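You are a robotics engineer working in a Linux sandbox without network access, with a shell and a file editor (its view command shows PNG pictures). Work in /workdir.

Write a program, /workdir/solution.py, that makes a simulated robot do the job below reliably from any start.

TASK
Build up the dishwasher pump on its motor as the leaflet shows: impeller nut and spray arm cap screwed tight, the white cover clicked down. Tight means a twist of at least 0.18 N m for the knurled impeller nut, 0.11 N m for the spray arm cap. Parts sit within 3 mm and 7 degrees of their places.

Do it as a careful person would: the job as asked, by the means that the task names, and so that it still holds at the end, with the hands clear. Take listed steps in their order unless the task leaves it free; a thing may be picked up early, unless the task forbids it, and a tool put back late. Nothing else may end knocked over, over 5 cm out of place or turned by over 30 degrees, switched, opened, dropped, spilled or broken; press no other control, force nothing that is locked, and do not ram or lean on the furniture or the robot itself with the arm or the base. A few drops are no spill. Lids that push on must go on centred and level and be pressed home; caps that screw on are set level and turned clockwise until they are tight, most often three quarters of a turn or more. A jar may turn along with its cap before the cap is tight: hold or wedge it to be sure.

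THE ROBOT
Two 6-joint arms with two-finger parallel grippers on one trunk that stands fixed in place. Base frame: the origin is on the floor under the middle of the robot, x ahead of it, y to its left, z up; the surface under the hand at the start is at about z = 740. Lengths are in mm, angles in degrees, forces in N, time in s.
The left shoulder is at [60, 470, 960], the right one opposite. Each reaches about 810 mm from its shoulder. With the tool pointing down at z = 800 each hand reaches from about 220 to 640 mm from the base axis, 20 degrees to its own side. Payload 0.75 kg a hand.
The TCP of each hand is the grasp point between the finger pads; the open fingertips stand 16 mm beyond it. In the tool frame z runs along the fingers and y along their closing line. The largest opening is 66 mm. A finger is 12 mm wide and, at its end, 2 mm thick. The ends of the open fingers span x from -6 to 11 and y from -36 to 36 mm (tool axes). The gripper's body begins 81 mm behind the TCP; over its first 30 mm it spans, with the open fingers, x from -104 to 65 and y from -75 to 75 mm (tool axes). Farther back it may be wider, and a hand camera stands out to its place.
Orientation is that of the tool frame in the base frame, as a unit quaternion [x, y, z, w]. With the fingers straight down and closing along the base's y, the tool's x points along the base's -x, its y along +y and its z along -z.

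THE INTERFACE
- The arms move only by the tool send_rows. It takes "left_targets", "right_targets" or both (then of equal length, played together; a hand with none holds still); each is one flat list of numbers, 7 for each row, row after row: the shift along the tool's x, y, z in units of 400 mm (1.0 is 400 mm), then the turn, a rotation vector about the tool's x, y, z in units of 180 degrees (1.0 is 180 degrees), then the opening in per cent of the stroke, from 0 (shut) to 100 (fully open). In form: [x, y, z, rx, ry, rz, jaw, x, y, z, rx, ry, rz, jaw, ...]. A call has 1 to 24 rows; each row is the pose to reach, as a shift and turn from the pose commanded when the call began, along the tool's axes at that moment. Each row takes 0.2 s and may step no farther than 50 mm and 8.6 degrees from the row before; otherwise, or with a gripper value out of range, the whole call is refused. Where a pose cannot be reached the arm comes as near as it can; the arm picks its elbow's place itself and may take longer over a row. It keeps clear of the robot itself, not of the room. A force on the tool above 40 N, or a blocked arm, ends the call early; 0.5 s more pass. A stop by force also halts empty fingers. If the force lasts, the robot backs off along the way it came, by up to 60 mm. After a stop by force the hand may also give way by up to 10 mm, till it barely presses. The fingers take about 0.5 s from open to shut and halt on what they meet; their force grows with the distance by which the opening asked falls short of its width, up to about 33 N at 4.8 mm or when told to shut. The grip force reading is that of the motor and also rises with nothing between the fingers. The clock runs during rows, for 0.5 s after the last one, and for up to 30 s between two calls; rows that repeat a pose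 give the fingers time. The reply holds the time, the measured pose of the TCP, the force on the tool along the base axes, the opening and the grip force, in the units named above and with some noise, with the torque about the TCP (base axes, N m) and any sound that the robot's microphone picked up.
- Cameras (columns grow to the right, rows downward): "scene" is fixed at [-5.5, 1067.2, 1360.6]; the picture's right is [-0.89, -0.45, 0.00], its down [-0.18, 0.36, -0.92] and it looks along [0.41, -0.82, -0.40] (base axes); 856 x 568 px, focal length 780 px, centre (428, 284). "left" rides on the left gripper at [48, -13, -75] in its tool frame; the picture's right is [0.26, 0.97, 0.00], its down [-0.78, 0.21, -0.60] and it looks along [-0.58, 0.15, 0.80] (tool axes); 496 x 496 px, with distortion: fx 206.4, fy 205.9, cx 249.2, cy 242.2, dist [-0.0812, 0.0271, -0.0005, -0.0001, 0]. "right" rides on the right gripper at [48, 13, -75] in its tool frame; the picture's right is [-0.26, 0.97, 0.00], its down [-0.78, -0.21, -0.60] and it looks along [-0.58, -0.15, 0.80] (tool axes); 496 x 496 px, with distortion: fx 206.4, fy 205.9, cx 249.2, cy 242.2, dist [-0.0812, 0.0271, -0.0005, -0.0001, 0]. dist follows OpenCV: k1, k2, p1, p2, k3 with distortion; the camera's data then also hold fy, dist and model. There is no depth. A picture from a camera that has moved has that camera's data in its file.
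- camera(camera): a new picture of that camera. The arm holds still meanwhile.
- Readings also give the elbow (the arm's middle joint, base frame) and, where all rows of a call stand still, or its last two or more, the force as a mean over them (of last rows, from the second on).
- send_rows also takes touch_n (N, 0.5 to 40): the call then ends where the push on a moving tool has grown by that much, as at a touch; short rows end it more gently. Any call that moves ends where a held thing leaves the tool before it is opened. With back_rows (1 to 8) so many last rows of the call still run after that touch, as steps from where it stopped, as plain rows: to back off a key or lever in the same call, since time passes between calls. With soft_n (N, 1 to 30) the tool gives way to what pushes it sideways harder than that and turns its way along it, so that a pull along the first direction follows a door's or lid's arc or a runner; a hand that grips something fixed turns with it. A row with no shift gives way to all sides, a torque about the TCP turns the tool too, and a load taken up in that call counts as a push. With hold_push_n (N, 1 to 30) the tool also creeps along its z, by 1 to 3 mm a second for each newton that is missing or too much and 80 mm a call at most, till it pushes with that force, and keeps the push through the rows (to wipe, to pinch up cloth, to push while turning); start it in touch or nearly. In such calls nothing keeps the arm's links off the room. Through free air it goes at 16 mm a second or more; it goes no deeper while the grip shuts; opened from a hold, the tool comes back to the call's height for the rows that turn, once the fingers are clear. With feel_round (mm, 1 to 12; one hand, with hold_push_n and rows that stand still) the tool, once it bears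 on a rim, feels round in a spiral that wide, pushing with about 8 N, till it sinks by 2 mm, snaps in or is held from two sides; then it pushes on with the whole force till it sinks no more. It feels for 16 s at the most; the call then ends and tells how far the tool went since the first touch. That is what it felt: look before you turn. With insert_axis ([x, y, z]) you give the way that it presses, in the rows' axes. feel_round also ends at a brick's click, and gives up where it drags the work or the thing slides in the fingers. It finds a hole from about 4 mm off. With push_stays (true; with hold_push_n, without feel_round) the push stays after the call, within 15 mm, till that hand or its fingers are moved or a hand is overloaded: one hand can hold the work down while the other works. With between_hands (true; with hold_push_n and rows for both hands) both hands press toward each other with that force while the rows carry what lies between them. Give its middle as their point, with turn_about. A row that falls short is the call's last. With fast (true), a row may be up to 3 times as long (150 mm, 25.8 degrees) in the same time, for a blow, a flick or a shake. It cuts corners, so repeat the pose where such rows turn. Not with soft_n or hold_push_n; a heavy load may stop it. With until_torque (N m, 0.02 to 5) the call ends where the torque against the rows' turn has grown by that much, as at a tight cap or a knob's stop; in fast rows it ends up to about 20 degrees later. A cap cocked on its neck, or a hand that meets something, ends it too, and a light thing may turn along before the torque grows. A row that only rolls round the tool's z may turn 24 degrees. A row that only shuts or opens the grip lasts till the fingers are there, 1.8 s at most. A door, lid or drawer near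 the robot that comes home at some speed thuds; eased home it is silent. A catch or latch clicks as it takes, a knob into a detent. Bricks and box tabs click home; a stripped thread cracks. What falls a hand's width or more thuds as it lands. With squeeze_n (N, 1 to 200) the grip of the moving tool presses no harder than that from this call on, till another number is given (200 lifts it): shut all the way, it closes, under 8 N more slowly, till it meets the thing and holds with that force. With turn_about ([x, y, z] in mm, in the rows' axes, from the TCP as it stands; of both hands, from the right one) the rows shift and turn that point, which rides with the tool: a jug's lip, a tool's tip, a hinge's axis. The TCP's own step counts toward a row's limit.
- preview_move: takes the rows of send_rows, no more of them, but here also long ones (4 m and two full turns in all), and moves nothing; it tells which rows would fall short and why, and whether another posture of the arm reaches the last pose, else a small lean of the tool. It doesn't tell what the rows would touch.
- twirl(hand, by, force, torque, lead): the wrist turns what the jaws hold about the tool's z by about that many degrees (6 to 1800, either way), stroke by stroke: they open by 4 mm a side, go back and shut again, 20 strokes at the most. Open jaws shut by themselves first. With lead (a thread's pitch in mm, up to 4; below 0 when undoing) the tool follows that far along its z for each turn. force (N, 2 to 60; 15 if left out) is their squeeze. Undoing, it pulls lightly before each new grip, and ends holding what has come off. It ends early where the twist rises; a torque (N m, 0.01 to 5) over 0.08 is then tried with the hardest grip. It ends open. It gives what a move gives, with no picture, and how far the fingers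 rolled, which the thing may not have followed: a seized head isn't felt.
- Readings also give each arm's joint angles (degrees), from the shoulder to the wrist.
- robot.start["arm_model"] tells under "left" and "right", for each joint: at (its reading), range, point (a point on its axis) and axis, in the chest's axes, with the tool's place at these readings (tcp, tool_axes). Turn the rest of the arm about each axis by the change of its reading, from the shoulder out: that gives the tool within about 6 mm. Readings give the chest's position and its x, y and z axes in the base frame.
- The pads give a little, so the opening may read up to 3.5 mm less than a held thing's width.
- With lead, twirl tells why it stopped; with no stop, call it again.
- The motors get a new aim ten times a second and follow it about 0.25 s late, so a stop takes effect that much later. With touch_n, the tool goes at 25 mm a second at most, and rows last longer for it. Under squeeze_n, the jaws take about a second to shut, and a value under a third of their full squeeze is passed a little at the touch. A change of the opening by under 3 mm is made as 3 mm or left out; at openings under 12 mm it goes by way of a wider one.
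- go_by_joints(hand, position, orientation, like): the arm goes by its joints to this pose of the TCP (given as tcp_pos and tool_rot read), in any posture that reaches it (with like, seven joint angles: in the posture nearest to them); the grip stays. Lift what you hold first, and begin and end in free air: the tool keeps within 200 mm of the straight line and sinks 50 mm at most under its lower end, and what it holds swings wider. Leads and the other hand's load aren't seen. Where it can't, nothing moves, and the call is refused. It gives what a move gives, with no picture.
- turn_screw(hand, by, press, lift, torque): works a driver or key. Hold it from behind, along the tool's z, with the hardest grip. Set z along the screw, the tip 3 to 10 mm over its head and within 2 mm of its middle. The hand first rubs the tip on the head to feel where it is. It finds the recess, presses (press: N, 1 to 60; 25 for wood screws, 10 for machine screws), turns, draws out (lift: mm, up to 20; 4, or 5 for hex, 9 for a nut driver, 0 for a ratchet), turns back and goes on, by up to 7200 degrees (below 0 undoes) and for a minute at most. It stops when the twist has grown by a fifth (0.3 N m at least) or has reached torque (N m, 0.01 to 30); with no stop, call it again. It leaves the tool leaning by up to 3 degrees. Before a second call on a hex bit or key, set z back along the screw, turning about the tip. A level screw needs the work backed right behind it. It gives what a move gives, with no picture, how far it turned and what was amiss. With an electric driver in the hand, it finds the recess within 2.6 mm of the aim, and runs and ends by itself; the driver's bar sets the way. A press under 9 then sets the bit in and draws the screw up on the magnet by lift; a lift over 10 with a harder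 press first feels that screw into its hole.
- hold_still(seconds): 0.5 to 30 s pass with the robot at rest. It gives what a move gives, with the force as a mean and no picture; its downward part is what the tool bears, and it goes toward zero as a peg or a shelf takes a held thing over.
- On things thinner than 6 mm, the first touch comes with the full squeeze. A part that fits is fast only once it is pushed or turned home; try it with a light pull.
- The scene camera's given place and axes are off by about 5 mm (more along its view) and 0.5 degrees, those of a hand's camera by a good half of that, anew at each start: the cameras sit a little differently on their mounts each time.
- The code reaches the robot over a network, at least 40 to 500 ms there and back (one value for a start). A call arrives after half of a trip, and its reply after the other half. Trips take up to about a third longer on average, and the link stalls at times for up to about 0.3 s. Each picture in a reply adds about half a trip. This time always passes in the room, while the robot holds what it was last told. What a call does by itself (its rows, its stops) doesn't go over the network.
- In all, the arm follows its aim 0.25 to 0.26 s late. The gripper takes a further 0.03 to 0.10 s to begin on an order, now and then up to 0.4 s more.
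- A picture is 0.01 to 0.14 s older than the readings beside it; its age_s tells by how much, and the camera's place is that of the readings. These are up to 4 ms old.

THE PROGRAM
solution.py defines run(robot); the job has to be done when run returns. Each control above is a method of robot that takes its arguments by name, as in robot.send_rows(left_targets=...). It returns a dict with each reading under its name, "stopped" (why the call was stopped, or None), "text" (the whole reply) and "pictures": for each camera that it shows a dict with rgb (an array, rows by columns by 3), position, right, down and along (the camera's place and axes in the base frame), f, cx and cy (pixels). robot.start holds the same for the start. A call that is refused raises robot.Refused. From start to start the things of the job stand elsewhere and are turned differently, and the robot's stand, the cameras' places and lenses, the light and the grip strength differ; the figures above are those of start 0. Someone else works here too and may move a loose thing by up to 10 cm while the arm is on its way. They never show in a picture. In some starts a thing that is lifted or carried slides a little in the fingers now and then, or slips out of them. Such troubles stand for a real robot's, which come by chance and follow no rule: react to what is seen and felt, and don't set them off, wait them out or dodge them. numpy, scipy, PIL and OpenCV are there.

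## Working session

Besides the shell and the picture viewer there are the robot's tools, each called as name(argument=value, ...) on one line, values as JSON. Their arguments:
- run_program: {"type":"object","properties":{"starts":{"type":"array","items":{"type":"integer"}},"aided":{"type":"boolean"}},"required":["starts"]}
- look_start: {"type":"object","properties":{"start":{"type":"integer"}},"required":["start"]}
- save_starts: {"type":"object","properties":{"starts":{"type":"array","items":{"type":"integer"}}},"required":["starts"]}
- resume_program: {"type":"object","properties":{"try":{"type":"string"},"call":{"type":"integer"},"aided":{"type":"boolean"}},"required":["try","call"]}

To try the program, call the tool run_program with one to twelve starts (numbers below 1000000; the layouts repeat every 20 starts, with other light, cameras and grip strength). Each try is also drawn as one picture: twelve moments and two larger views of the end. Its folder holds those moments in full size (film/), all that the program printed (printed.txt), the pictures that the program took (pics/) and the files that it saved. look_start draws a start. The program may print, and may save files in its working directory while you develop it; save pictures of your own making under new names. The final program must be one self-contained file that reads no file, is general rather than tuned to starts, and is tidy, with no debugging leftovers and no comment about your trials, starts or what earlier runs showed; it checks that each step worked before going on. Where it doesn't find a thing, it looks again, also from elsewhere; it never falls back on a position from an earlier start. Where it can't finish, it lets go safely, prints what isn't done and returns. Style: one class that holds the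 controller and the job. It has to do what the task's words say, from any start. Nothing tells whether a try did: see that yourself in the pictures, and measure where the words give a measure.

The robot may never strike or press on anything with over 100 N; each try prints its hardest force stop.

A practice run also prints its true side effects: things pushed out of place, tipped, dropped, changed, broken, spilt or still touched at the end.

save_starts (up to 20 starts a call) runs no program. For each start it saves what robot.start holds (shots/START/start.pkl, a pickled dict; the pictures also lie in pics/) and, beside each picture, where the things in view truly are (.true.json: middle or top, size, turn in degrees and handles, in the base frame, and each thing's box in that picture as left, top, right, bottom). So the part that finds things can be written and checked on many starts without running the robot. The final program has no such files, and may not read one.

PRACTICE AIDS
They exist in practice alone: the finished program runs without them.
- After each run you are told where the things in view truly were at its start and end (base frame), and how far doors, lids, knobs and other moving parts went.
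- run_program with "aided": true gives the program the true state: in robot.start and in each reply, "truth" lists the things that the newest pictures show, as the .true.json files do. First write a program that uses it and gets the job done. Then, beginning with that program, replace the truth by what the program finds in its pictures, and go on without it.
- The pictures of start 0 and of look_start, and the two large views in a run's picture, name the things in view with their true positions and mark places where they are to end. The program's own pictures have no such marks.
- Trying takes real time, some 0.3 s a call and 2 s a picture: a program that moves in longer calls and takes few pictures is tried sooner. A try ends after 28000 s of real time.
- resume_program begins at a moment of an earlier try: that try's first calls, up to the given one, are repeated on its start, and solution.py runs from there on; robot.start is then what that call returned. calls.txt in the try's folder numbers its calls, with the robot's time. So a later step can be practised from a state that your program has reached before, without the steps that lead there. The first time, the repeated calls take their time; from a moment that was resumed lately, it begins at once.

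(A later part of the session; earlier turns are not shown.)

```bash
cd /workdir; ls -d tries/*187* runs/*187* 2>/dev/null; cat dev/pics.py; d=$(ls -d */077_start187 2>/dev/null); echo $d; cat $d/printed.txt; sed -n 215,390p $d/calls.txt | cut -c1-170
```

```text
runs/077_start187
"pics.py RUN:call ... : pictures of unaided runs"
import sys,glob,cv2,numpy as np
def files(run):
    d=f'/workdir/runs/{run}'; C=[l.split() for l in open(d+'/calls.txt') if l[0].isdigit()]
    F=sorted(glob.glob(d+'/pics/*.png'),key=lambda f:int(f.split('/')[-1].split('_')[0]))[3:]; return dict(zip([int(c[0]) for c in C if c[3]=='camera'],F))
if __name__=='__main__':
    ims=[]
    for a in sys.argv[1:]:
        if '_' in a: run=a; F=files(run); continue
        im=cv2.resize(cv2.imread(F[int(a)])[::-1,::-1],(400,400),interpolation=cv2.INTER_AREA); cv2.putText(im,run[9:]+':'+a,(4,16),0,.55,(0,255,255),1,cv2.LINE_AA); ims.append(im)
    ims+=[np.zeros((400,400,3),np.uint8)]*(-len(ims)%4)
    cv2.imwrite('/workdir/tmp/s.png',np.vstack([np.hstack(ims[i:i+4]) for i in range(0,len(ims),4)]))
runs/077_start187
washer: stopped (left hand): the held thing left the tool; the commanded pose is now the measured one
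washer: stopped (left hand): the held thing left the tool; the commanded pose is now the measured one
washer: the washer sits askew in the fingers
washer: stopped (left hand): the held thing left the tool; the commanded pose is now the measured one
washer: the fingers did not close on the washer
washer: the fingers did not close on the washer
washer: the fingers did not close on the washer
Giving up: the washer could not be fitted
Not done: washer, blue impeller, nut, filter, cover, lower ring, spray arm, upper ring, cap
215 226.8 s go_by_joints
216 227.1 s camera
217 228.2 s go_by_joints
218 228.4 s camera
219 229.6 s go_by_joints
220 229.8 s camera
221 230.9 s go_by_joints
222 232.3 s send_rows
223 233.2 s go_by_joints
224 234.2 s go_by_joints
225 235.3 s go_by_joints
226 236.3 s go_by_joints
227 237.6 s send_rows
228 237.8 s camera
229 239.4 s go_by_joints
230 240.6 s go_by_joints
231 241.8 s go_by_joints
232 242.0 s camera
233 243.2 s go_by_joints
234 245.1 s send_rows
235 246.1 s go_by_joints
236 247.1 s go_by_joints
237 247.4 s camera
238 248.5 s go_by_joints
239 249.4 s go_by_joints
240 250.4 s go_by_joints
241 252.3 s send_rows
242 253.3 s go_by_joints
243 254.3 s go_by_joints
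244 254.5 s camera
245 256.2 s go_by_joints
246 257.1 s go_by_joints
247 258.1 s go_by_joints
248 259.4 s send_rows
249 260.4 s go_by_joints
250 261.4 s go_by_joints
251 262.5 s go_by_joints
252 263.4 s go_by_joints
253 265.0 s send_rows
254 266.4 s go_by_joints
255 266.6 s camera
256 268.4 s go_by_joints
257 269.7 s go_by_joints
258 269.9 s camera
259 271.0 s go_by_joints
260 272.9 s send_rows
261 274.0 s go_by_joints
262 275.0 s go_by_joints
263 275.2 s camera
264 276.3 s go_by_joints
265 277.3 s go_by_joints
266 278.3 s go_by_joints
267 280.5 s send_rows
268 281.5 s go_by_joints
269 282.5 s go_by_joints
270 282.8 s camera
271 284.4 s go_by_joints
272 285.5 s go_by_joints
273 286.5 s go_by_joints
274 287.8 s send_rows
275 288.8 s go_by_joints
276 289.8 s go_by_joints
277 290.9 s go_by_joints
278 291.8 s go_by_joints
279 293.4 s send_rows
280 294.8 s go_by_joints
281 295.1 s camera
282 296.6 s go_by_joints
283 297.9 s go_by_joints
284 299.1 s go_by_joints
285 299.4 s camera
286 300.6 s go_by_joints
287 302.3 s send_rows
288 303.3 s go_by_joints
289 304.3 s go_by_joints
290 304.5 s camera
291 305.6 s go_by_joints
292 306.6 s go_by_joints
293 307.6 s go_by_joints
294 308.5 s go_by_joints
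295 309.5 s go_by_joints
296 311.4 s send_rows
297 312.4 s go_by_joints
298 313.4 s go_by_joints
299 313.7 s camera
300 314.6 s go_by_joints
301 315.6 s go_by_joints
302 316.5 s go_by_joints
303 317.9 s send_rows
304 318.9 s go_by_joints
305 319.9 s go_by_joints
306 320.9 s go_by_joints
307 322.0 s go_by_joints
308 323.0 s go_by_joints
309 324.5 s send_rows
310 325.8 s go_by_joints
311 327.0 s go_by_joints
312 327.2 s camera
313 328.9 s go_by_joints
314 330.3 s go_by_joints
315 331.6 s go_by_joints
316 332.8 s go_by_joints
317 333.1 s camera
318 334.2 s go_by_joints
319 336.2 s send_rows
320 337.2 s go_by_joints
321 338.2 s go_by_joints
322 338.4 s camera
323 339.6 s go_by_joints
324 340.5 s go_by_joints
325 341.4 s go_by_joints
326 342.4 s go_by_joints
327 343.4 s go_by_joints
328 344.3 s go_by_joints
329 345.3 s go_by_joints
330 347.6 s send_rows
331 348.6 s go_by_joints
332 350.0 s send_rows
333 350.9 s go_by_joints
334 351.9 s go_by_joints
335 353.0 s go_by_joints
336 354.1 s go_by_joints
337 355.1 s go_by_joints
338 356.1 s go_by_joints
339 357.6 s send_rows
340 358.9 s go_by_joints
341 360.1 s go_by_joints
342 361.4 s go_by_joints
343 362.6 s go_by_joints
344 362.9 s camera
345 364.5 s go_by_joints
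346 365.7 s go_by_joints
347 366.9 s go_by_joints
348 367.1 s camera
349 368.2 s go_by_joints
350 370.2 s send_rows
351 371.2 s go_by_joints
352 372.2 s go_by_joints
353 372.4 s camera
354 373.5 s go_by_joints
355 374.5 s go_by_joints
356 375.5 s go_by_joints
357 376.4 s go_by_joints
358 377.4 s go_by_joints
359 383.4 s send_rows
360 384.3 s go_by_joints
361 385.7 s send_rows
362 386.6 s go_by_joints
363 387.6 s go_by_joints
364 388.7 s go_by_joints
365 389.7 s go_by_joints
366 390.8 s go_by_joints
367 391.8 s go_by_joints
368 393.3 s send_rows
369 394.5 s go_by_joints
370 395.7 s go_by_joints
371 395.9 s camera
372 397.5 s go_by_joints
373 398.6 s go_by_joints
374 400.0 s go_by_joints
375 400.2 s camera
376 401.3 s go_by_joints
377 403.3 s send_rows
378 404.3 s go_by_joints
379 405.3 s go_by_joints
380 405.5 s camera
381 406.7 s go_by_joints
382 407.7 s go_by_joints
383 408.7 s go_by_joints
384 414.6 s send_rows
385 415.6 s go_by_joints
386 416.9 s send_rows
387 417.9 s go_by_joints
388 418.9 s go_by_joints
389 420.0 s go_by_joints
390 421.1 s go_by_joints
```

```bash
cd /workdir/dev; python3 pics.py 077_start187 228 232 237 244 255 258 263 270 281 285 290 299 312 317 322 344 348 353 371 380
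```

```text
(no output)
```

View /workdir/tmp/s.png

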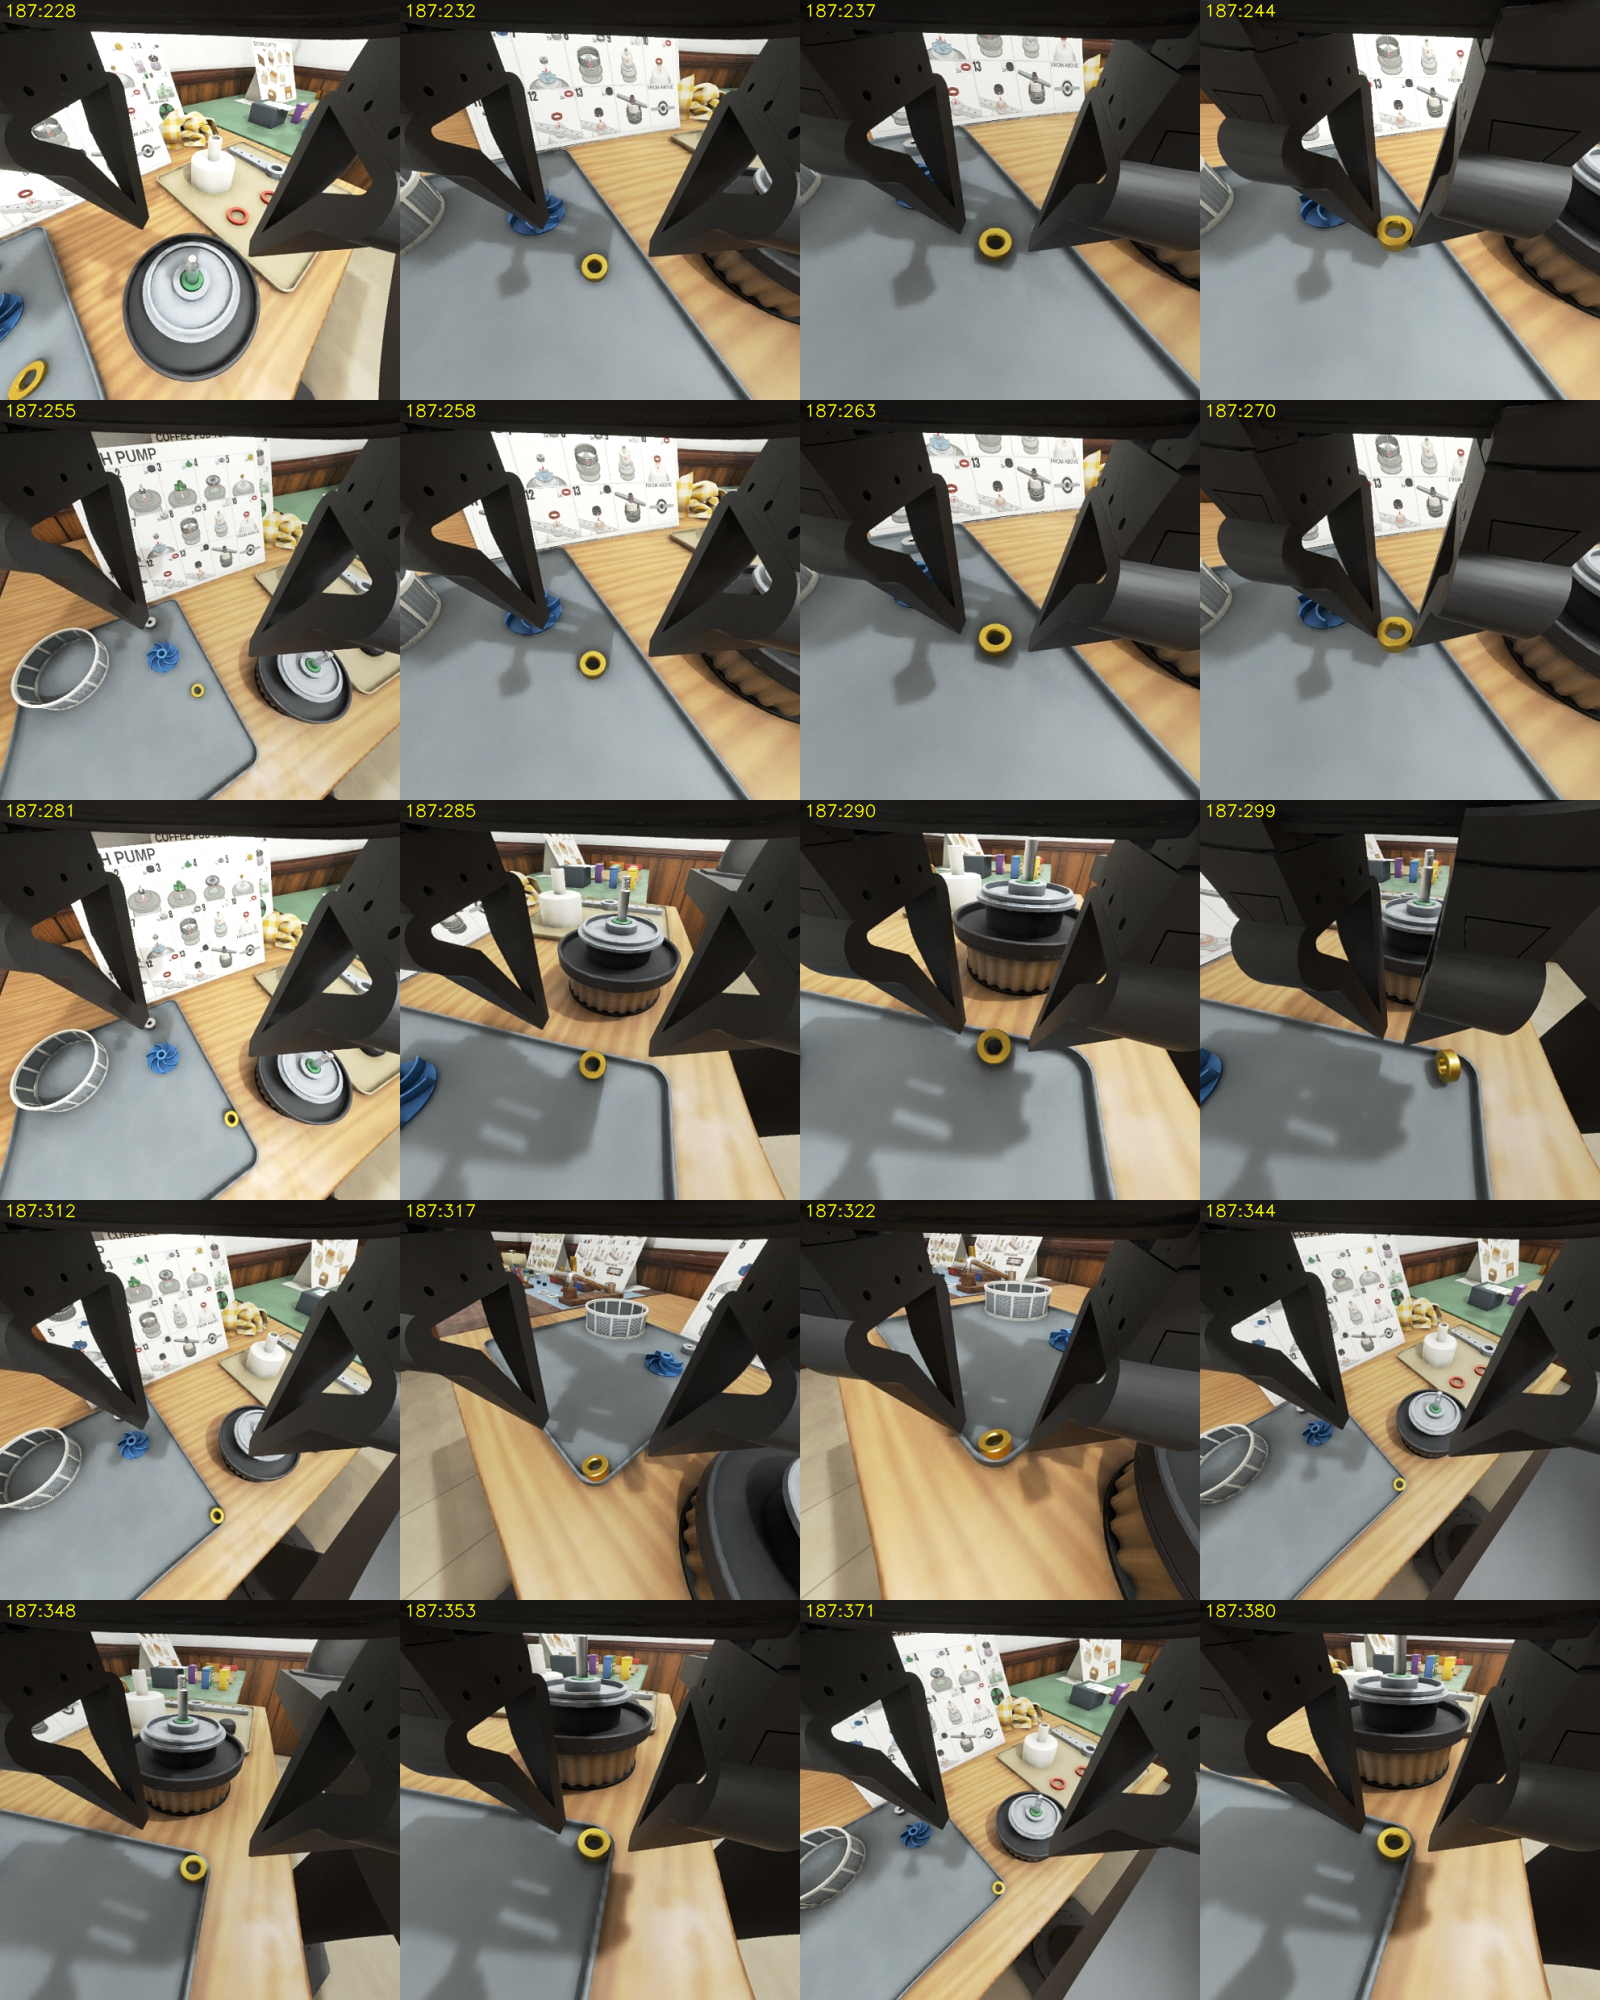

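```bash
cd /workdir; cat src/e_job.py
```

```text
    # ------------------------------------------------------------------ gripping

    @staticmethod
    def grip_pose(foot, tip_height, heading, lean, aside=0):
        """Tool pose with an upright thing between the pads, and the fingertips this high over its foot."""
        axes = pointing(heading, lean)
        rise = tip_height + 3.8 * np.cos(np.radians(lean)) + 5 * np.sin(np.radians(lean))
        return foot + rise * UP - axes @ [3, aside, 13], axes

    def close_on(self, hand, name, tip_height, width, heading, lean, squeeze):
        """Comes down over a thing, keeping an eye on it, and shuts the fingers."""
        def pose(above):
            foot, axes = self.pose(name)
            foot = foot + (axes[:, 2] - UP) * tip_height
            return self.grip_pose(foot, tip_height + above, heading, lean, ASIDE.get(name, 0))

        clear = top_of(name) - tip_height
        self.travel(hand, *pose(clear + 45))
        self.check(self.picture(hand), name, 4)
        self.set_jaws(hand, width + 20)
        self.move(hand, *pose(clear + 8), step=25)
        self.check(self.picture(hand), name, 1)
        self.move(hand, *pose(5), step=12)
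        self.settle(hand, *pose(0))
        self.set_jaws(hand, 0, squeeze_n=squeeze)
        if not max(width - 5, 1.2) < self.gap(hand) < width + 1.5:
            raise Trouble(f'the fingers did not close on the {name}', name)

    def clearance(self, name, foot, heading, lean):
        """Least distance from the hand to other things on its way down to grip a part that stands here.

        It is below zero where they would meet, or where a finger is across a tray's rim from the part.
        """
        finger = np.vstack([np.linspace(FINGER_HULLS[0][:4], FINGER_HULLS[0][4:], 6).reshape(-1, 3), FINGER_HULLS[1]])
        finger = finger + [0, PARTS[name].width / 2 + 10, 0]
        place, axes = self.grip_pose(foot, PARTS[name].grip, heading, lean, ASIDE.get(name, 0))
        points = place + np.vstack([finger, finger * [1, -1, 1], BODY]) @ axes.T
        posts = [(self.foot(other), outer, top) for other in self.support if other != name
                 for _, outer, _, top in SHAPES[other].tubes]
        if 'spray arm' in self.support and name != 'spray arm':
            along = turn([0, 0, self.blade])[:, 0]
            posts += [(self.foot('spray arm') + out * along, 17, 16) for out in range(-140, 141, 14)]
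        gaps = np.array([(np.hypot(*(points - base)[:, :2].T) - radius, points[:, 2] - base[2] - top)
                         for base, radius, top in posts])
        room = np.linalg.norm(np.maximum(gaps, 0), axis=1) + np.minimum(gaps.max(1), 0)
        short_of_rim = self.beyond_rim(points[points[:, 2] < RIM]) * np.sign(self.beyond_rim(foot))
        return min([room.min(), *(short_of_rim - 4)])

    def roomy_heading(self, name, foot, wished, lean):
        """A heading near the one wished, within reach, at which the hand has room around a part that stands here."""
        def merit(heading):
            too_far = stretch(PARTS[name].hand, *self.grip_pose(foot, PARTS[name].grip, heading, lean)) - REACH - 9
            return min(self.clearance(name, foot, heading, lean), 10) - abs(heading - wished) / 30 - max(too_far, 0)

        return self.blade if name == 'spray arm' else max(wished + np.arange(-60, 61, 6), key=merit)

    def plan_grip(self, name, attempt):
        """Heading and lean for taking a part: clear of the others, and within reach at the motor too."""
        part, hand, foot = PARTS[name], PARTS[name].hand, self.foot(name)
        over_motor = np.r_[self.foot('motor')[:2], self.stack_top() + part.grip + 28]
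        lean_there = max(8, least_lean(hand, over_motor, self.working_heading(name)))

        def lean(heading):
            return max(lean_there, least_lean(hand, foot + (part.grip + 50) * UP, heading))

        def merit(heading):
            room = self.clearance(name, foot, heading, lean(heading))
            return min(room, 10) - abs(heading - wished) / 30 - (lean(heading) - lean_there) / 5

        wished = bearing(hand, foot) + (0, 0, 45, -45, 90, -90)[attempt % 6]
        heading = self.blade if name == 'spray arm' else max(bearing(hand, foot) + np.arange(-90, 91, 6), key=merit)
        return heading, lean(heading)

    def pick(self, name, attempt):
        """Takes up a part; one that lies close by the motor is drawn out at a slant."""
        part, hand = PARTS[name], PARTS[name].hand
        if name == 'spray arm':
            place = self.foot(name) + 150 * UP
            self.travel(hand, place, pointing(self.blade, least_lean(hand, place, self.blade)))
            view = self.picture(hand)
            self.check(view, name, 4)
            self.find_blades([view])
        heading, lean = self.plan_grip(name, attempt)
        foot, loose = self.foot(name), self.support[name] == 'table'
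        x, y, _ = self.foot('motor') - foot
        cramped = loose and np.hypot(x, y) < 115 and self.clearance(name, foot, heading, lean) < 1
        if cramped:
            heading, lean = self.roomy_heading(name, foot, np.degrees(np.arctan2(y, x)), SLANT), SLANT
        self.close_on(hand, name, part.grip, part.width, heading, lean, part.squeeze)
        (origin, frame), level = self.tool(hand), turn([0, 0, heading])
        offset, tilt = (self.foot(name) - origin) @ frame, self.state[self.slot[name]][3:]
        offset[1] = ASIDE.get(name, 0)
        awkward = cramped or loose and np.hypot(*tilt) > 7
        by_rim = abs(self.beyond_rim(foot)) < radius_of(name) + 4
        if loose and not awkward and not by_rim or name not in self.spots:
            self.spots[name] = self.foot(name)
        self.support[name], self.attitude[name] = hand, frame.T @ level
        self.forget(name, [*(frame @ offset @ level), 0, tilt @ level[:2, 1]], [.8, .6, .8, .5, 1])
        self.move(hand, origin + 35 * UP - 35 * cramped * level[:, 0], frame, step=20, touching=True)
        view = self.picture(hand)
        self.measure(view, [name])
        self.check_hold(view, name)
        if awkward and np.linalg.norm(foot - self.spots[name]) > 15:
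            raise Trouble(f'the {name} lay awkwardly; it is put back and taken anew')

    def still_held(self, name):
        return self.gap(self.support[name]) > max(PARTS[name].width - 5.5, 1)

    def check_hold(self, view, name):
        """Makes sure that a part is still held; it has to be seen unless the shaft or tower guides it."""
        if not self.still_held(name):
            raise Trouble(f'the {name} slipped out', name)
        off = self.foot(name) - self.place_for(name, PARTS[name].mouth)
        guided = np.hypot(*off[:2]) < 4 and off[2] < -5
        if self.follow(view, name) < SEEN and not guided:
            raise Trouble(f'the {name} sits askew in the fingers', name)

    def watch(self, name, slack):
        """Measures how a part sits in the fingers, and the motor, which may be so many mm off."""
        view = self.picture(self.support[name])
        self.check_hold(view, name)
        self.check(view, 'motor', slack)

    def working_heading(self, name):
        return BLADE_HEADING if name == 'spray arm' else bearing(PARTS[name].hand, self.foot('motor'))

    def carrying_pose(self, name, foot, axes=None):
        """Tool pose at which a held part has its foot at this place and, given no axes, stands upright."""
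        hand = self.support[name]
        (origin, frame), (place, own) = self.tool(hand), self.pose(name)
        offset = (place - origin) @ frame
        if axes is None:
            axis = own[:, 2] @ frame
            ahead = unit(np.cross([0, 1, 0], axis))
            level = turn([0, 0, self.working_heading(name)])
            for lean in range(7):
                axes = level @ turn([0, -lean, 0]) @ np.array([ahead, np.cross(axis, ahead), axis])
                if stretch(hand, foot - axes @ offset, axes) <= REACH + 8:
                    break
            else:
                raise Trouble(f'the {name} cannot be brought there as it sits in the fingers', name)
        return foot - axes @ offset, axes

    def let_go(self, hand, spread=10):
        """Opens the fingers a little and lifts them clear."""
        self.set_jaws(hand, self.gap(hand) + spread + 3)
        place, axes = self.tool(hand)
        self.move(hand, place + 8 * UP, axes, touching=True)
        self.move(hand, place + 20 * UP, axes)
        self.rise(hand)

    def put_back(self, name):
        """Sets a held part down where it lay."""
        part, hand, spot = PARTS[name], PARTS[name].hand, self.spots[name]
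        lean = np.degrees(np.arccos(-self.attitude[name][2, 2]))
        axes = turn([0, 0, self.roomy_heading(name, spot, bearing(hand, spot), lean)]) @ self.attitude[name].T
        self.travel(hand, *self.carrying_pose(name, spot + 30 * UP, axes))
        for height in range(20, -3, -3):
            place, _ = self.carrying_pose(name, spot + height * UP, axes)
            place[2] = max(place[2], spot[2] + part.grip + 14)
            self.move(hand, place, axes, touching=True)
            if self.tool(hand)[0][2] > place[2] + 4:
                break
        self.lay(name, spot, 5)
        self.let_go(hand)

    # ------------------------------------------------------------------ the motor

    def stack_top(self):
        return max(self.foot(name)[2] + top_of(name) for name in ['motor'] + self.on_motor())

    def best_stand(self):
        """Where between the trays both hands get at the motor best, one of them upright, and no part lies by it."""
        here = self.foot('motor')
        left, right = ([spot[1] for name, spot in self.spots.items() if PARTS[name].hand == hand] for hand in HANDS)
        if len(left) < 3 or len(right) < 3:
            return here
        front = sorted(spot[0] for spot in self.spots.values())[1] - 25
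        depths, lane = np.arange(front, max(here[0], front + 120), 10), np.arange(max(right) + 140, min(left) - 122, 6)
        loose = [self.foot(name) for name in PARTS if self.support.get(name) == 'table']

        def cost(place):
            near, far = sorted(stretch(hand, place + 190 * UP, pointing(0, 0)) for hand in HANDS)
            way = np.linalg.norm(place - here)
            crowding = sum(max(105 - np.linalg.norm(place - foot), 0) for foot in loose)
            return max(near, 560) + max(far, 590) / 3 + (way > 0) * (8 + .05 * way) + 4 * crowding

        return min([here] + [np.array([x, y, TABLE]) for x in depths for y in lane], key=cost)

    def drag(self, hand, way):
        """Slides what a hand grips along the table; the soft arm has to be aimed well ahead of it."""
        aim, axes = self.tool(hand)
        end, ahead = aim + way, unit(way)
        for _ in range(60):
            place = self.tool(hand)[0]
            rest = (end - place) * [1, 1, 0]
            if rest @ ahead < 3 or np.linalg.norm(aim - place) > 60 or self.gap(hand) < 5:
                break
            aim = aim + np.clip(rest - ahead * max(rest @ ahead - 8, 0), -8, 8)
            self.move(hand, aim, axes, touching=True)

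    def bring_motor(self):
        """Slides the motor to where the hands can work on it, while its shaft can be held low enough not to tip it."""
        height = max([64] + [PARTS[name].seat + top_of(name) + 3 for name in self.on_motor()])
        goal = self.best_stand()
        if height > 90 or np.linalg.norm(goal - self.foot('motor')) < 20:
            return
        for _ in range(4):
            here = self.foot('motor')
            hand = self.nearest_hand(here)
            self.take_turn(hand)
            self.close_on(hand, 'motor', height, 10, bearing(hand, here), least_lean(hand, here + 135 * UP), 200)
            here, start = self.foot('motor'), self.tool(hand)[0]
            self.drag(hand, goal - here)
            self.lay('motor', here + self.tool(hand)[0] - start, 3)
            self.let_go(hand, 20)
            self.set_jaws(hand, STROKE)
            self.check(self.picture(hand), 'motor', 3)
            if np.linalg.norm(goal - self.foot('motor')) < 12:
                return
        raise Trouble('the motor does not come along', 'motor')

    # ------------------------------------------------------------------ fitting

    def place_for(self, name, height):
        return np.r_[self.foot(PARTS[name].onto)[:2], TABLE + height]

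    def lower(self, name, height, axes=None):
        """Moves a held part over its place, with its foot this high.  Gives what it then misses by."""
        self.move(self.support[name], *self.carrying_pose(name, self.place_for(name, height), axes),
                  step=15, touching=axes is not None)
        self.watch(name, .3)
        return self.foot(name) - self.place_for(name, height)

    def sink(self, name, heights, axes):
        """Lowers a held part through these heights till it catches.  Gives how high its foot then is."""
        for height in heights:
            if self.foot(name)[2] < TABLE + height + .5:
                continue
            for extra in (0, 2, 4):
                miss = self.lower(name, height - extra, axes)[2] - extra
                if miss < 2.2 or self.reply[self.support[name] + '_contact_force'][2] > 4:
                    break
            if miss > 2.2:
                break
        return self.foot(name)[2] - TABLE

    def insert(self, name):
        """Carries the held part to the motor and down over the shaft or tower.

        A part that catches when it is well on slides the rest of the way once it is let go.
        """
        part, hand = PARTS[name], PARTS[name].hand
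        top = self.stack_top() - TABLE
        self.travel(hand, *self.carrying_pose(name, self.place_for(name, top + 20)))
        self.watch(name, 4)
        if part.mouth < top - 10:
            self.lower(name, top + 5)
        heights = sorted({max(part.mouth - depth, part.let_go) for depth in (2, 7, 16, 99)}, reverse=True)
        well_on = part.mouth - (.5 if name in THREADS else 6)
        for _ in range(4):
            self.lower(name, part.mouth + 9)
            for _ in range(3):
                if np.hypot(*self.lower(name, part.mouth + 3)[:2]) < 1:
                    break
            axes = self.carrying_pose(name, self.place_for(name, part.mouth))[1]
            if self.sink(name, heights, axes) < well_on:
                return
        raise Trouble(f'the {name} does not go on', name)

    def check_seat(self, hand, name, height):
        """Makes sure that a part sits this high on the motor."""
        self.set_on_motor(name, height)
        self.set_jaws(hand, STROKE)
        view = self.picture(hand)
        self.check(view, 'motor', 1.5)
        there, best = self.fit_of(view, name), self.follow(view, name)
        miss = np.linalg.norm(self.foot(name) - self.foot('motor') - height * UP)
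        if best < SEEN or (miss > 3 and there < .6 * best):
            raise Trouble(f'the {name} is not on its seat', name)
        if miss > 2:
            self.set_on_motor(name, height)

    def unsettle_cover(self, lift):
        """Allows that the loose cover has shifted, with all that is on it."""
        riders = [name for name in self.on_motor() if 'cover' in (name, PARTS[name].onto)]
        for way, spread in enumerate((1.5, 1.5, lift)):
            slots = [self.slot[name][way] for name in riders]
            self.cov[np.ix_(slots, slots)] += spread ** 2

    def centre_cover(self, hand):
        """Shifts the loose cover onto the motor's axis, by its tower or the uppermost part on that."""
        name = self.on_motor()[-1]
        for other in self.done[list(PARTS).index('filter'):]:
            self.set_on_motor(other, PARTS[other].seat)
        self.loosen('filter', [1, 1, 0, 0, 0])
        self.unsettle_cover(.5)
        for side, slack in ((-60, 4), (60, 1), (0, 0)):
            axes = pointing(bearing(hand, self.foot('motor')) + side, 0)
            self.travel(hand, np.r_[self.foot('motor')[:2], self.safe_height(hand)] + 70 * axes[:, 0], axes)
            self.check(self.picture(hand), 'motor', slack)
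        self.close_on(hand, name, PARTS[name].grip, PARTS[name].width, self.blade, 0, 200)
        place, axes = self.tool(hand)
        for _ in range(6):
            self.move(hand, place + 6 * UP, axes, touching=True)
            self.unsettle_cover(2)
            self.check(self.picture(hand), 'motor', 0)
            offset = (self.foot('cover') - self.foot('motor')) * [1, 1, 0]
            if np.linalg.norm(offset) < .7:
                break
            place = place - .8 * offset
        self.move(hand, np.r_[self.tool(hand)[0][:2], place[2] - 1], axes, touching=True)
        self.let_go(hand)

    def press_cover(self, hand):
        """Pushes on the cover with a fingertip on each side of its tower, giving way to side forces."""
        place, axes = self.grip_pose(self.foot('cover'), 62, self.blade, 0)
        self.travel(hand, place, axes, step=25)
        for _ in range(22):
            force = np.array(self.reply[hand + '_contact_force'])
            if self.clicked or force[2] > 35:
                break
            place = place + np.r_[.15 * force[:2] * (force[2] > 8), -3]
            self.move(hand, place, axes, touching=True)
        self.relax(hand)
        self.rise(hand)

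    def click_down(self):
        """Presses the cover till it snaps, which it does only when it is centred."""
        hand = self.nearest_hand(self.foot('motor'))
        self.take_turn(hand)
        self.travel(hand, *self.grip_pose(self.foot('cover'), 135, self.blade, 0))
        view = self.picture(hand)
        self.check(view, 'motor', 4)
        if 'spray arm' in self.done:
            self.find_blades([view])
        for attempt in range(4):
            if attempt:
                self.centre_cover(hand)
            self.press_cover(hand)
            if self.clicked:
                self.unsettle_cover(1)
                return self.set_on_motor('cover', PARTS['cover'].seat)
        raise Trouble('the cover does not click')

    def grip_on_axis(self, hand, name, place, axes, squeezes):
        """Takes hold of a threaded part, anew if the tool is off its axis and would swing it around."""
        for _ in range(4):
            self.set_jaws(hand, PARTS[name].width + 18)
            self.settle(hand, place, axes)
            self.set_jaws(hand, 0, squeeze_n=squeezes[0])
            if np.hypot(*(self.tool(hand)[0] - place)[:2]) < 1.1:
                break
        for squeeze in squeezes[1:]:
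            self.set_jaws(hand, 0, squeeze_n=squeeze)
        if abs(self.gap(hand) - PARTS[name].width + 1) > 4:
            raise Trouble(f'the fingers did not close on the {name}', name)

    def learn_axis(self, hand, name, place, axes):
        """Corrects the aim by how far a part has swung the tool around in a stroke from this pose."""
        arm, (end, turned) = self.arms[hand], self.tool(hand)
        swing = turned[:, 0] - axes[:, 0]
        felt, seen = (end - place) @ swing / (swing @ swing), (place - self.foot(name))[:2] @ axes[:2, 0]
        arm.off_axis += .4 * (np.clip(felt - seen, -2, 3) - arm.off_axis)

    def stroke(self, hand, name, firm, place, axes):
        """Grips a threaded part and turns it.  Gives how that ended: 'tight', 'slipped' or 'free'.

        A firm stroke is short and slow, and after its stop it gives the part a few degrees more.
        """
        squeezes, twist, aside = THREADS[name][firm]
        self.grip_on_axis(hand, name, place - (self.arms[hand].off_axis + aside) * axes[:, 0], axes, squeezes)
        place, axes = self.tool(hand)
        self.move(hand, place - 2.5 * UP, axes, touching=True)
        place, axes = self.tool(hand)
        stopped = self.send(hand, np.arange(1, 25) * (2 if firm else 12), until_torque=twist)
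        tight = 'torque grew' in (stopped or '')
        if stopped and not tight and 'left the tool' not in stopped:
            raise Trouble(stopped, name)
        if tight and firm:
            self.relax(hand)
            self.send(hand, np.arange(1, 5) * 1.5, until_torque=1.3 * twist)
        outcome = 'tight' if tight else 'slipped' if self.gap(hand) < PARTS[name].width - 4 else 'free'
        if outcome == 'free' and not firm and not stopped:
            self.learn_axis(hand, name, place, axes)
        self.set_jaws(hand, PARTS[name].width + 18)
        return outcome

    def screw(self, name):
        """Runs a part down its thread, then turns it till two firm strokes have ended on its twist."""
        part, hand = PARTS[name], self.nearest_hand(self.foot('motor'))
        arm, heading = self.arms[hand], bearing(hand, self.foot('motor'))

        def pose(above, roll):
            height = TABLE + part.seat + part.grip + 19.5 + above
            return np.r_[self.foot(name)[:2], height], pointing(heading + roll, 0)

        self.take_turn(hand)
        self.travel(hand, *pose(45, 0))
        self.check(self.picture(hand), 'motor', 4)
        self.set_jaws(hand, part.width + 18)
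        self.move(hand, *pose(8, 0), step=20)
        firm, stops, idle = False, 0, 0
        for _ in range(20):
            self.drive(hand, np.r_[arm.joints[:5], -140])
            self.doubt(name, 1.5)
            self.check(self.picture(hand), 'motor', 1)
            outcome = self.stroke(hand, name, firm, *pose(0, 140))
            stops = 0 if outcome == 'free' else stops + (firm and outcome == 'tight')
            idle = idle + 1 if outcome == 'free' and self.foot(name)[2] < TABLE + part.seat + 2 else 0
            if idle > 3 and part.onto == 'cover':
                self.clicked = False    # the cap is down and turns on, so the cover turns along
            if stops == 2 or part.onto == 'cover' and not self.clicked:
                break
            firm = outcome != 'free' or idle == 3
        self.rise(hand)
        self.drive(hand, np.r_[arm.joints[:5], 0])
        if part.onto == 'cover' and not self.clicked:
            raise Trouble('the cover came loose')
        if stops < 2:
            raise Trouble(f'the {name} does not get tight', name)
        self.check_seat(hand, name, part.seat)

    def fit(self, name, attempt):
        """Does what is left to do to get a part in place."""
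        part, hand = PARTS[name], PARTS[name].hand
        for thing in ('motor', name):
            if thing not in self.support:
                self.search(thing)
        self.bring_motor()
        height = part.let_go if name in THREADS else part.seat
        if self.support[name] != 'motor' or self.foot(name)[2] > TABLE + height + 3:
            self.take_turn(hand)
            self.pick(name, attempt)
            self.insert(name)
            if name == 'spray arm':
                self.blade = BLADE_HEADING
            self.set_on_motor(name, height)
            self.let_go(hand)
            self.check_seat(hand, name, height)
        if 'cover' in self.on_motor() and not self.clicked:
            self.click_down()
        if name in THREADS:
            self.screw(name)

    # ------------------------------------------------------------------ the job

    def free_hands(self):
        """Puts down what a hand holds, opens the fingers and lifts them clear."""
        for hand in HANDS:
            name = self.held(hand)
            if name:
                self.relax(hand)
                if self.still_held(name):
                    self.put_back(name)
                else:
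                    self.lay(name, self.foot(name), 50)
            if self.arms[hand].jaw == 0:
                self.let_go(hand)
            self.rise(hand)

    def recover(self, trouble):
        """Gets back to free hands, with every thing at a known place."""
        held = [self.held(hand) for hand in HANDS]
        self.free_hands()
        for name in ('motor', *PARTS):
            if name in (trouble.lost, *held) or (name == 'motor' and name not in self.support):
                self.search(name)

    def start_afresh(self):
        """Drops what was measured so far, in case that is what is wrong, and looks over the table again."""
        self.free_hands()
        if 'motor' in self.support:
            self.middle = self.foot('motor')
        for hand in HANDS:
            self.forget(hand, self.state[self.slot[hand]], ARM_SPREAD)
        self.support = dict.fromkeys(self.on_motor(), 'motor')
        for name in self.on_motor():
            self.set_on_motor(name, PARTS[name].seat if name in self.done else self.foot(name)[2] - TABLE)
        self.survey()

    def complete(self, name):
        """Fits a part, starting over whenever a step goes wrong."""
        trouble = None
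        for attempt in range(ATTEMPTS):
            try:
                if attempt == ATTEMPTS // 2:
                    self.start_afresh()
                if trouble:
                    self.recover(trouble)
                self.fit(name, attempt)
                return self.done.append(name)
            except Trouble as new:
                print(f'{name}: {new}')
                trouble = new
        raise Trouble(f'the {name} could not be fitted')

    def run(self):
        try:
            self.survey()
            for name in PARTS:
                self.complete(name)
        except Trouble as trouble:
            print(f'Giving up: {trouble}')
        try:
            self.free_hands()
            for hand in HANDS:
                self.station(hand, *PARK)
        except Trouble as trouble:
            print(f'The hands are not parked: {trouble}')
        left = [name for name in PARTS if name not in self.done]
        print('Not done: ' + ', '.join(left) if left else 'The pump is built up.')


def run(robot):
    PumpBuilder(robot).run()
```

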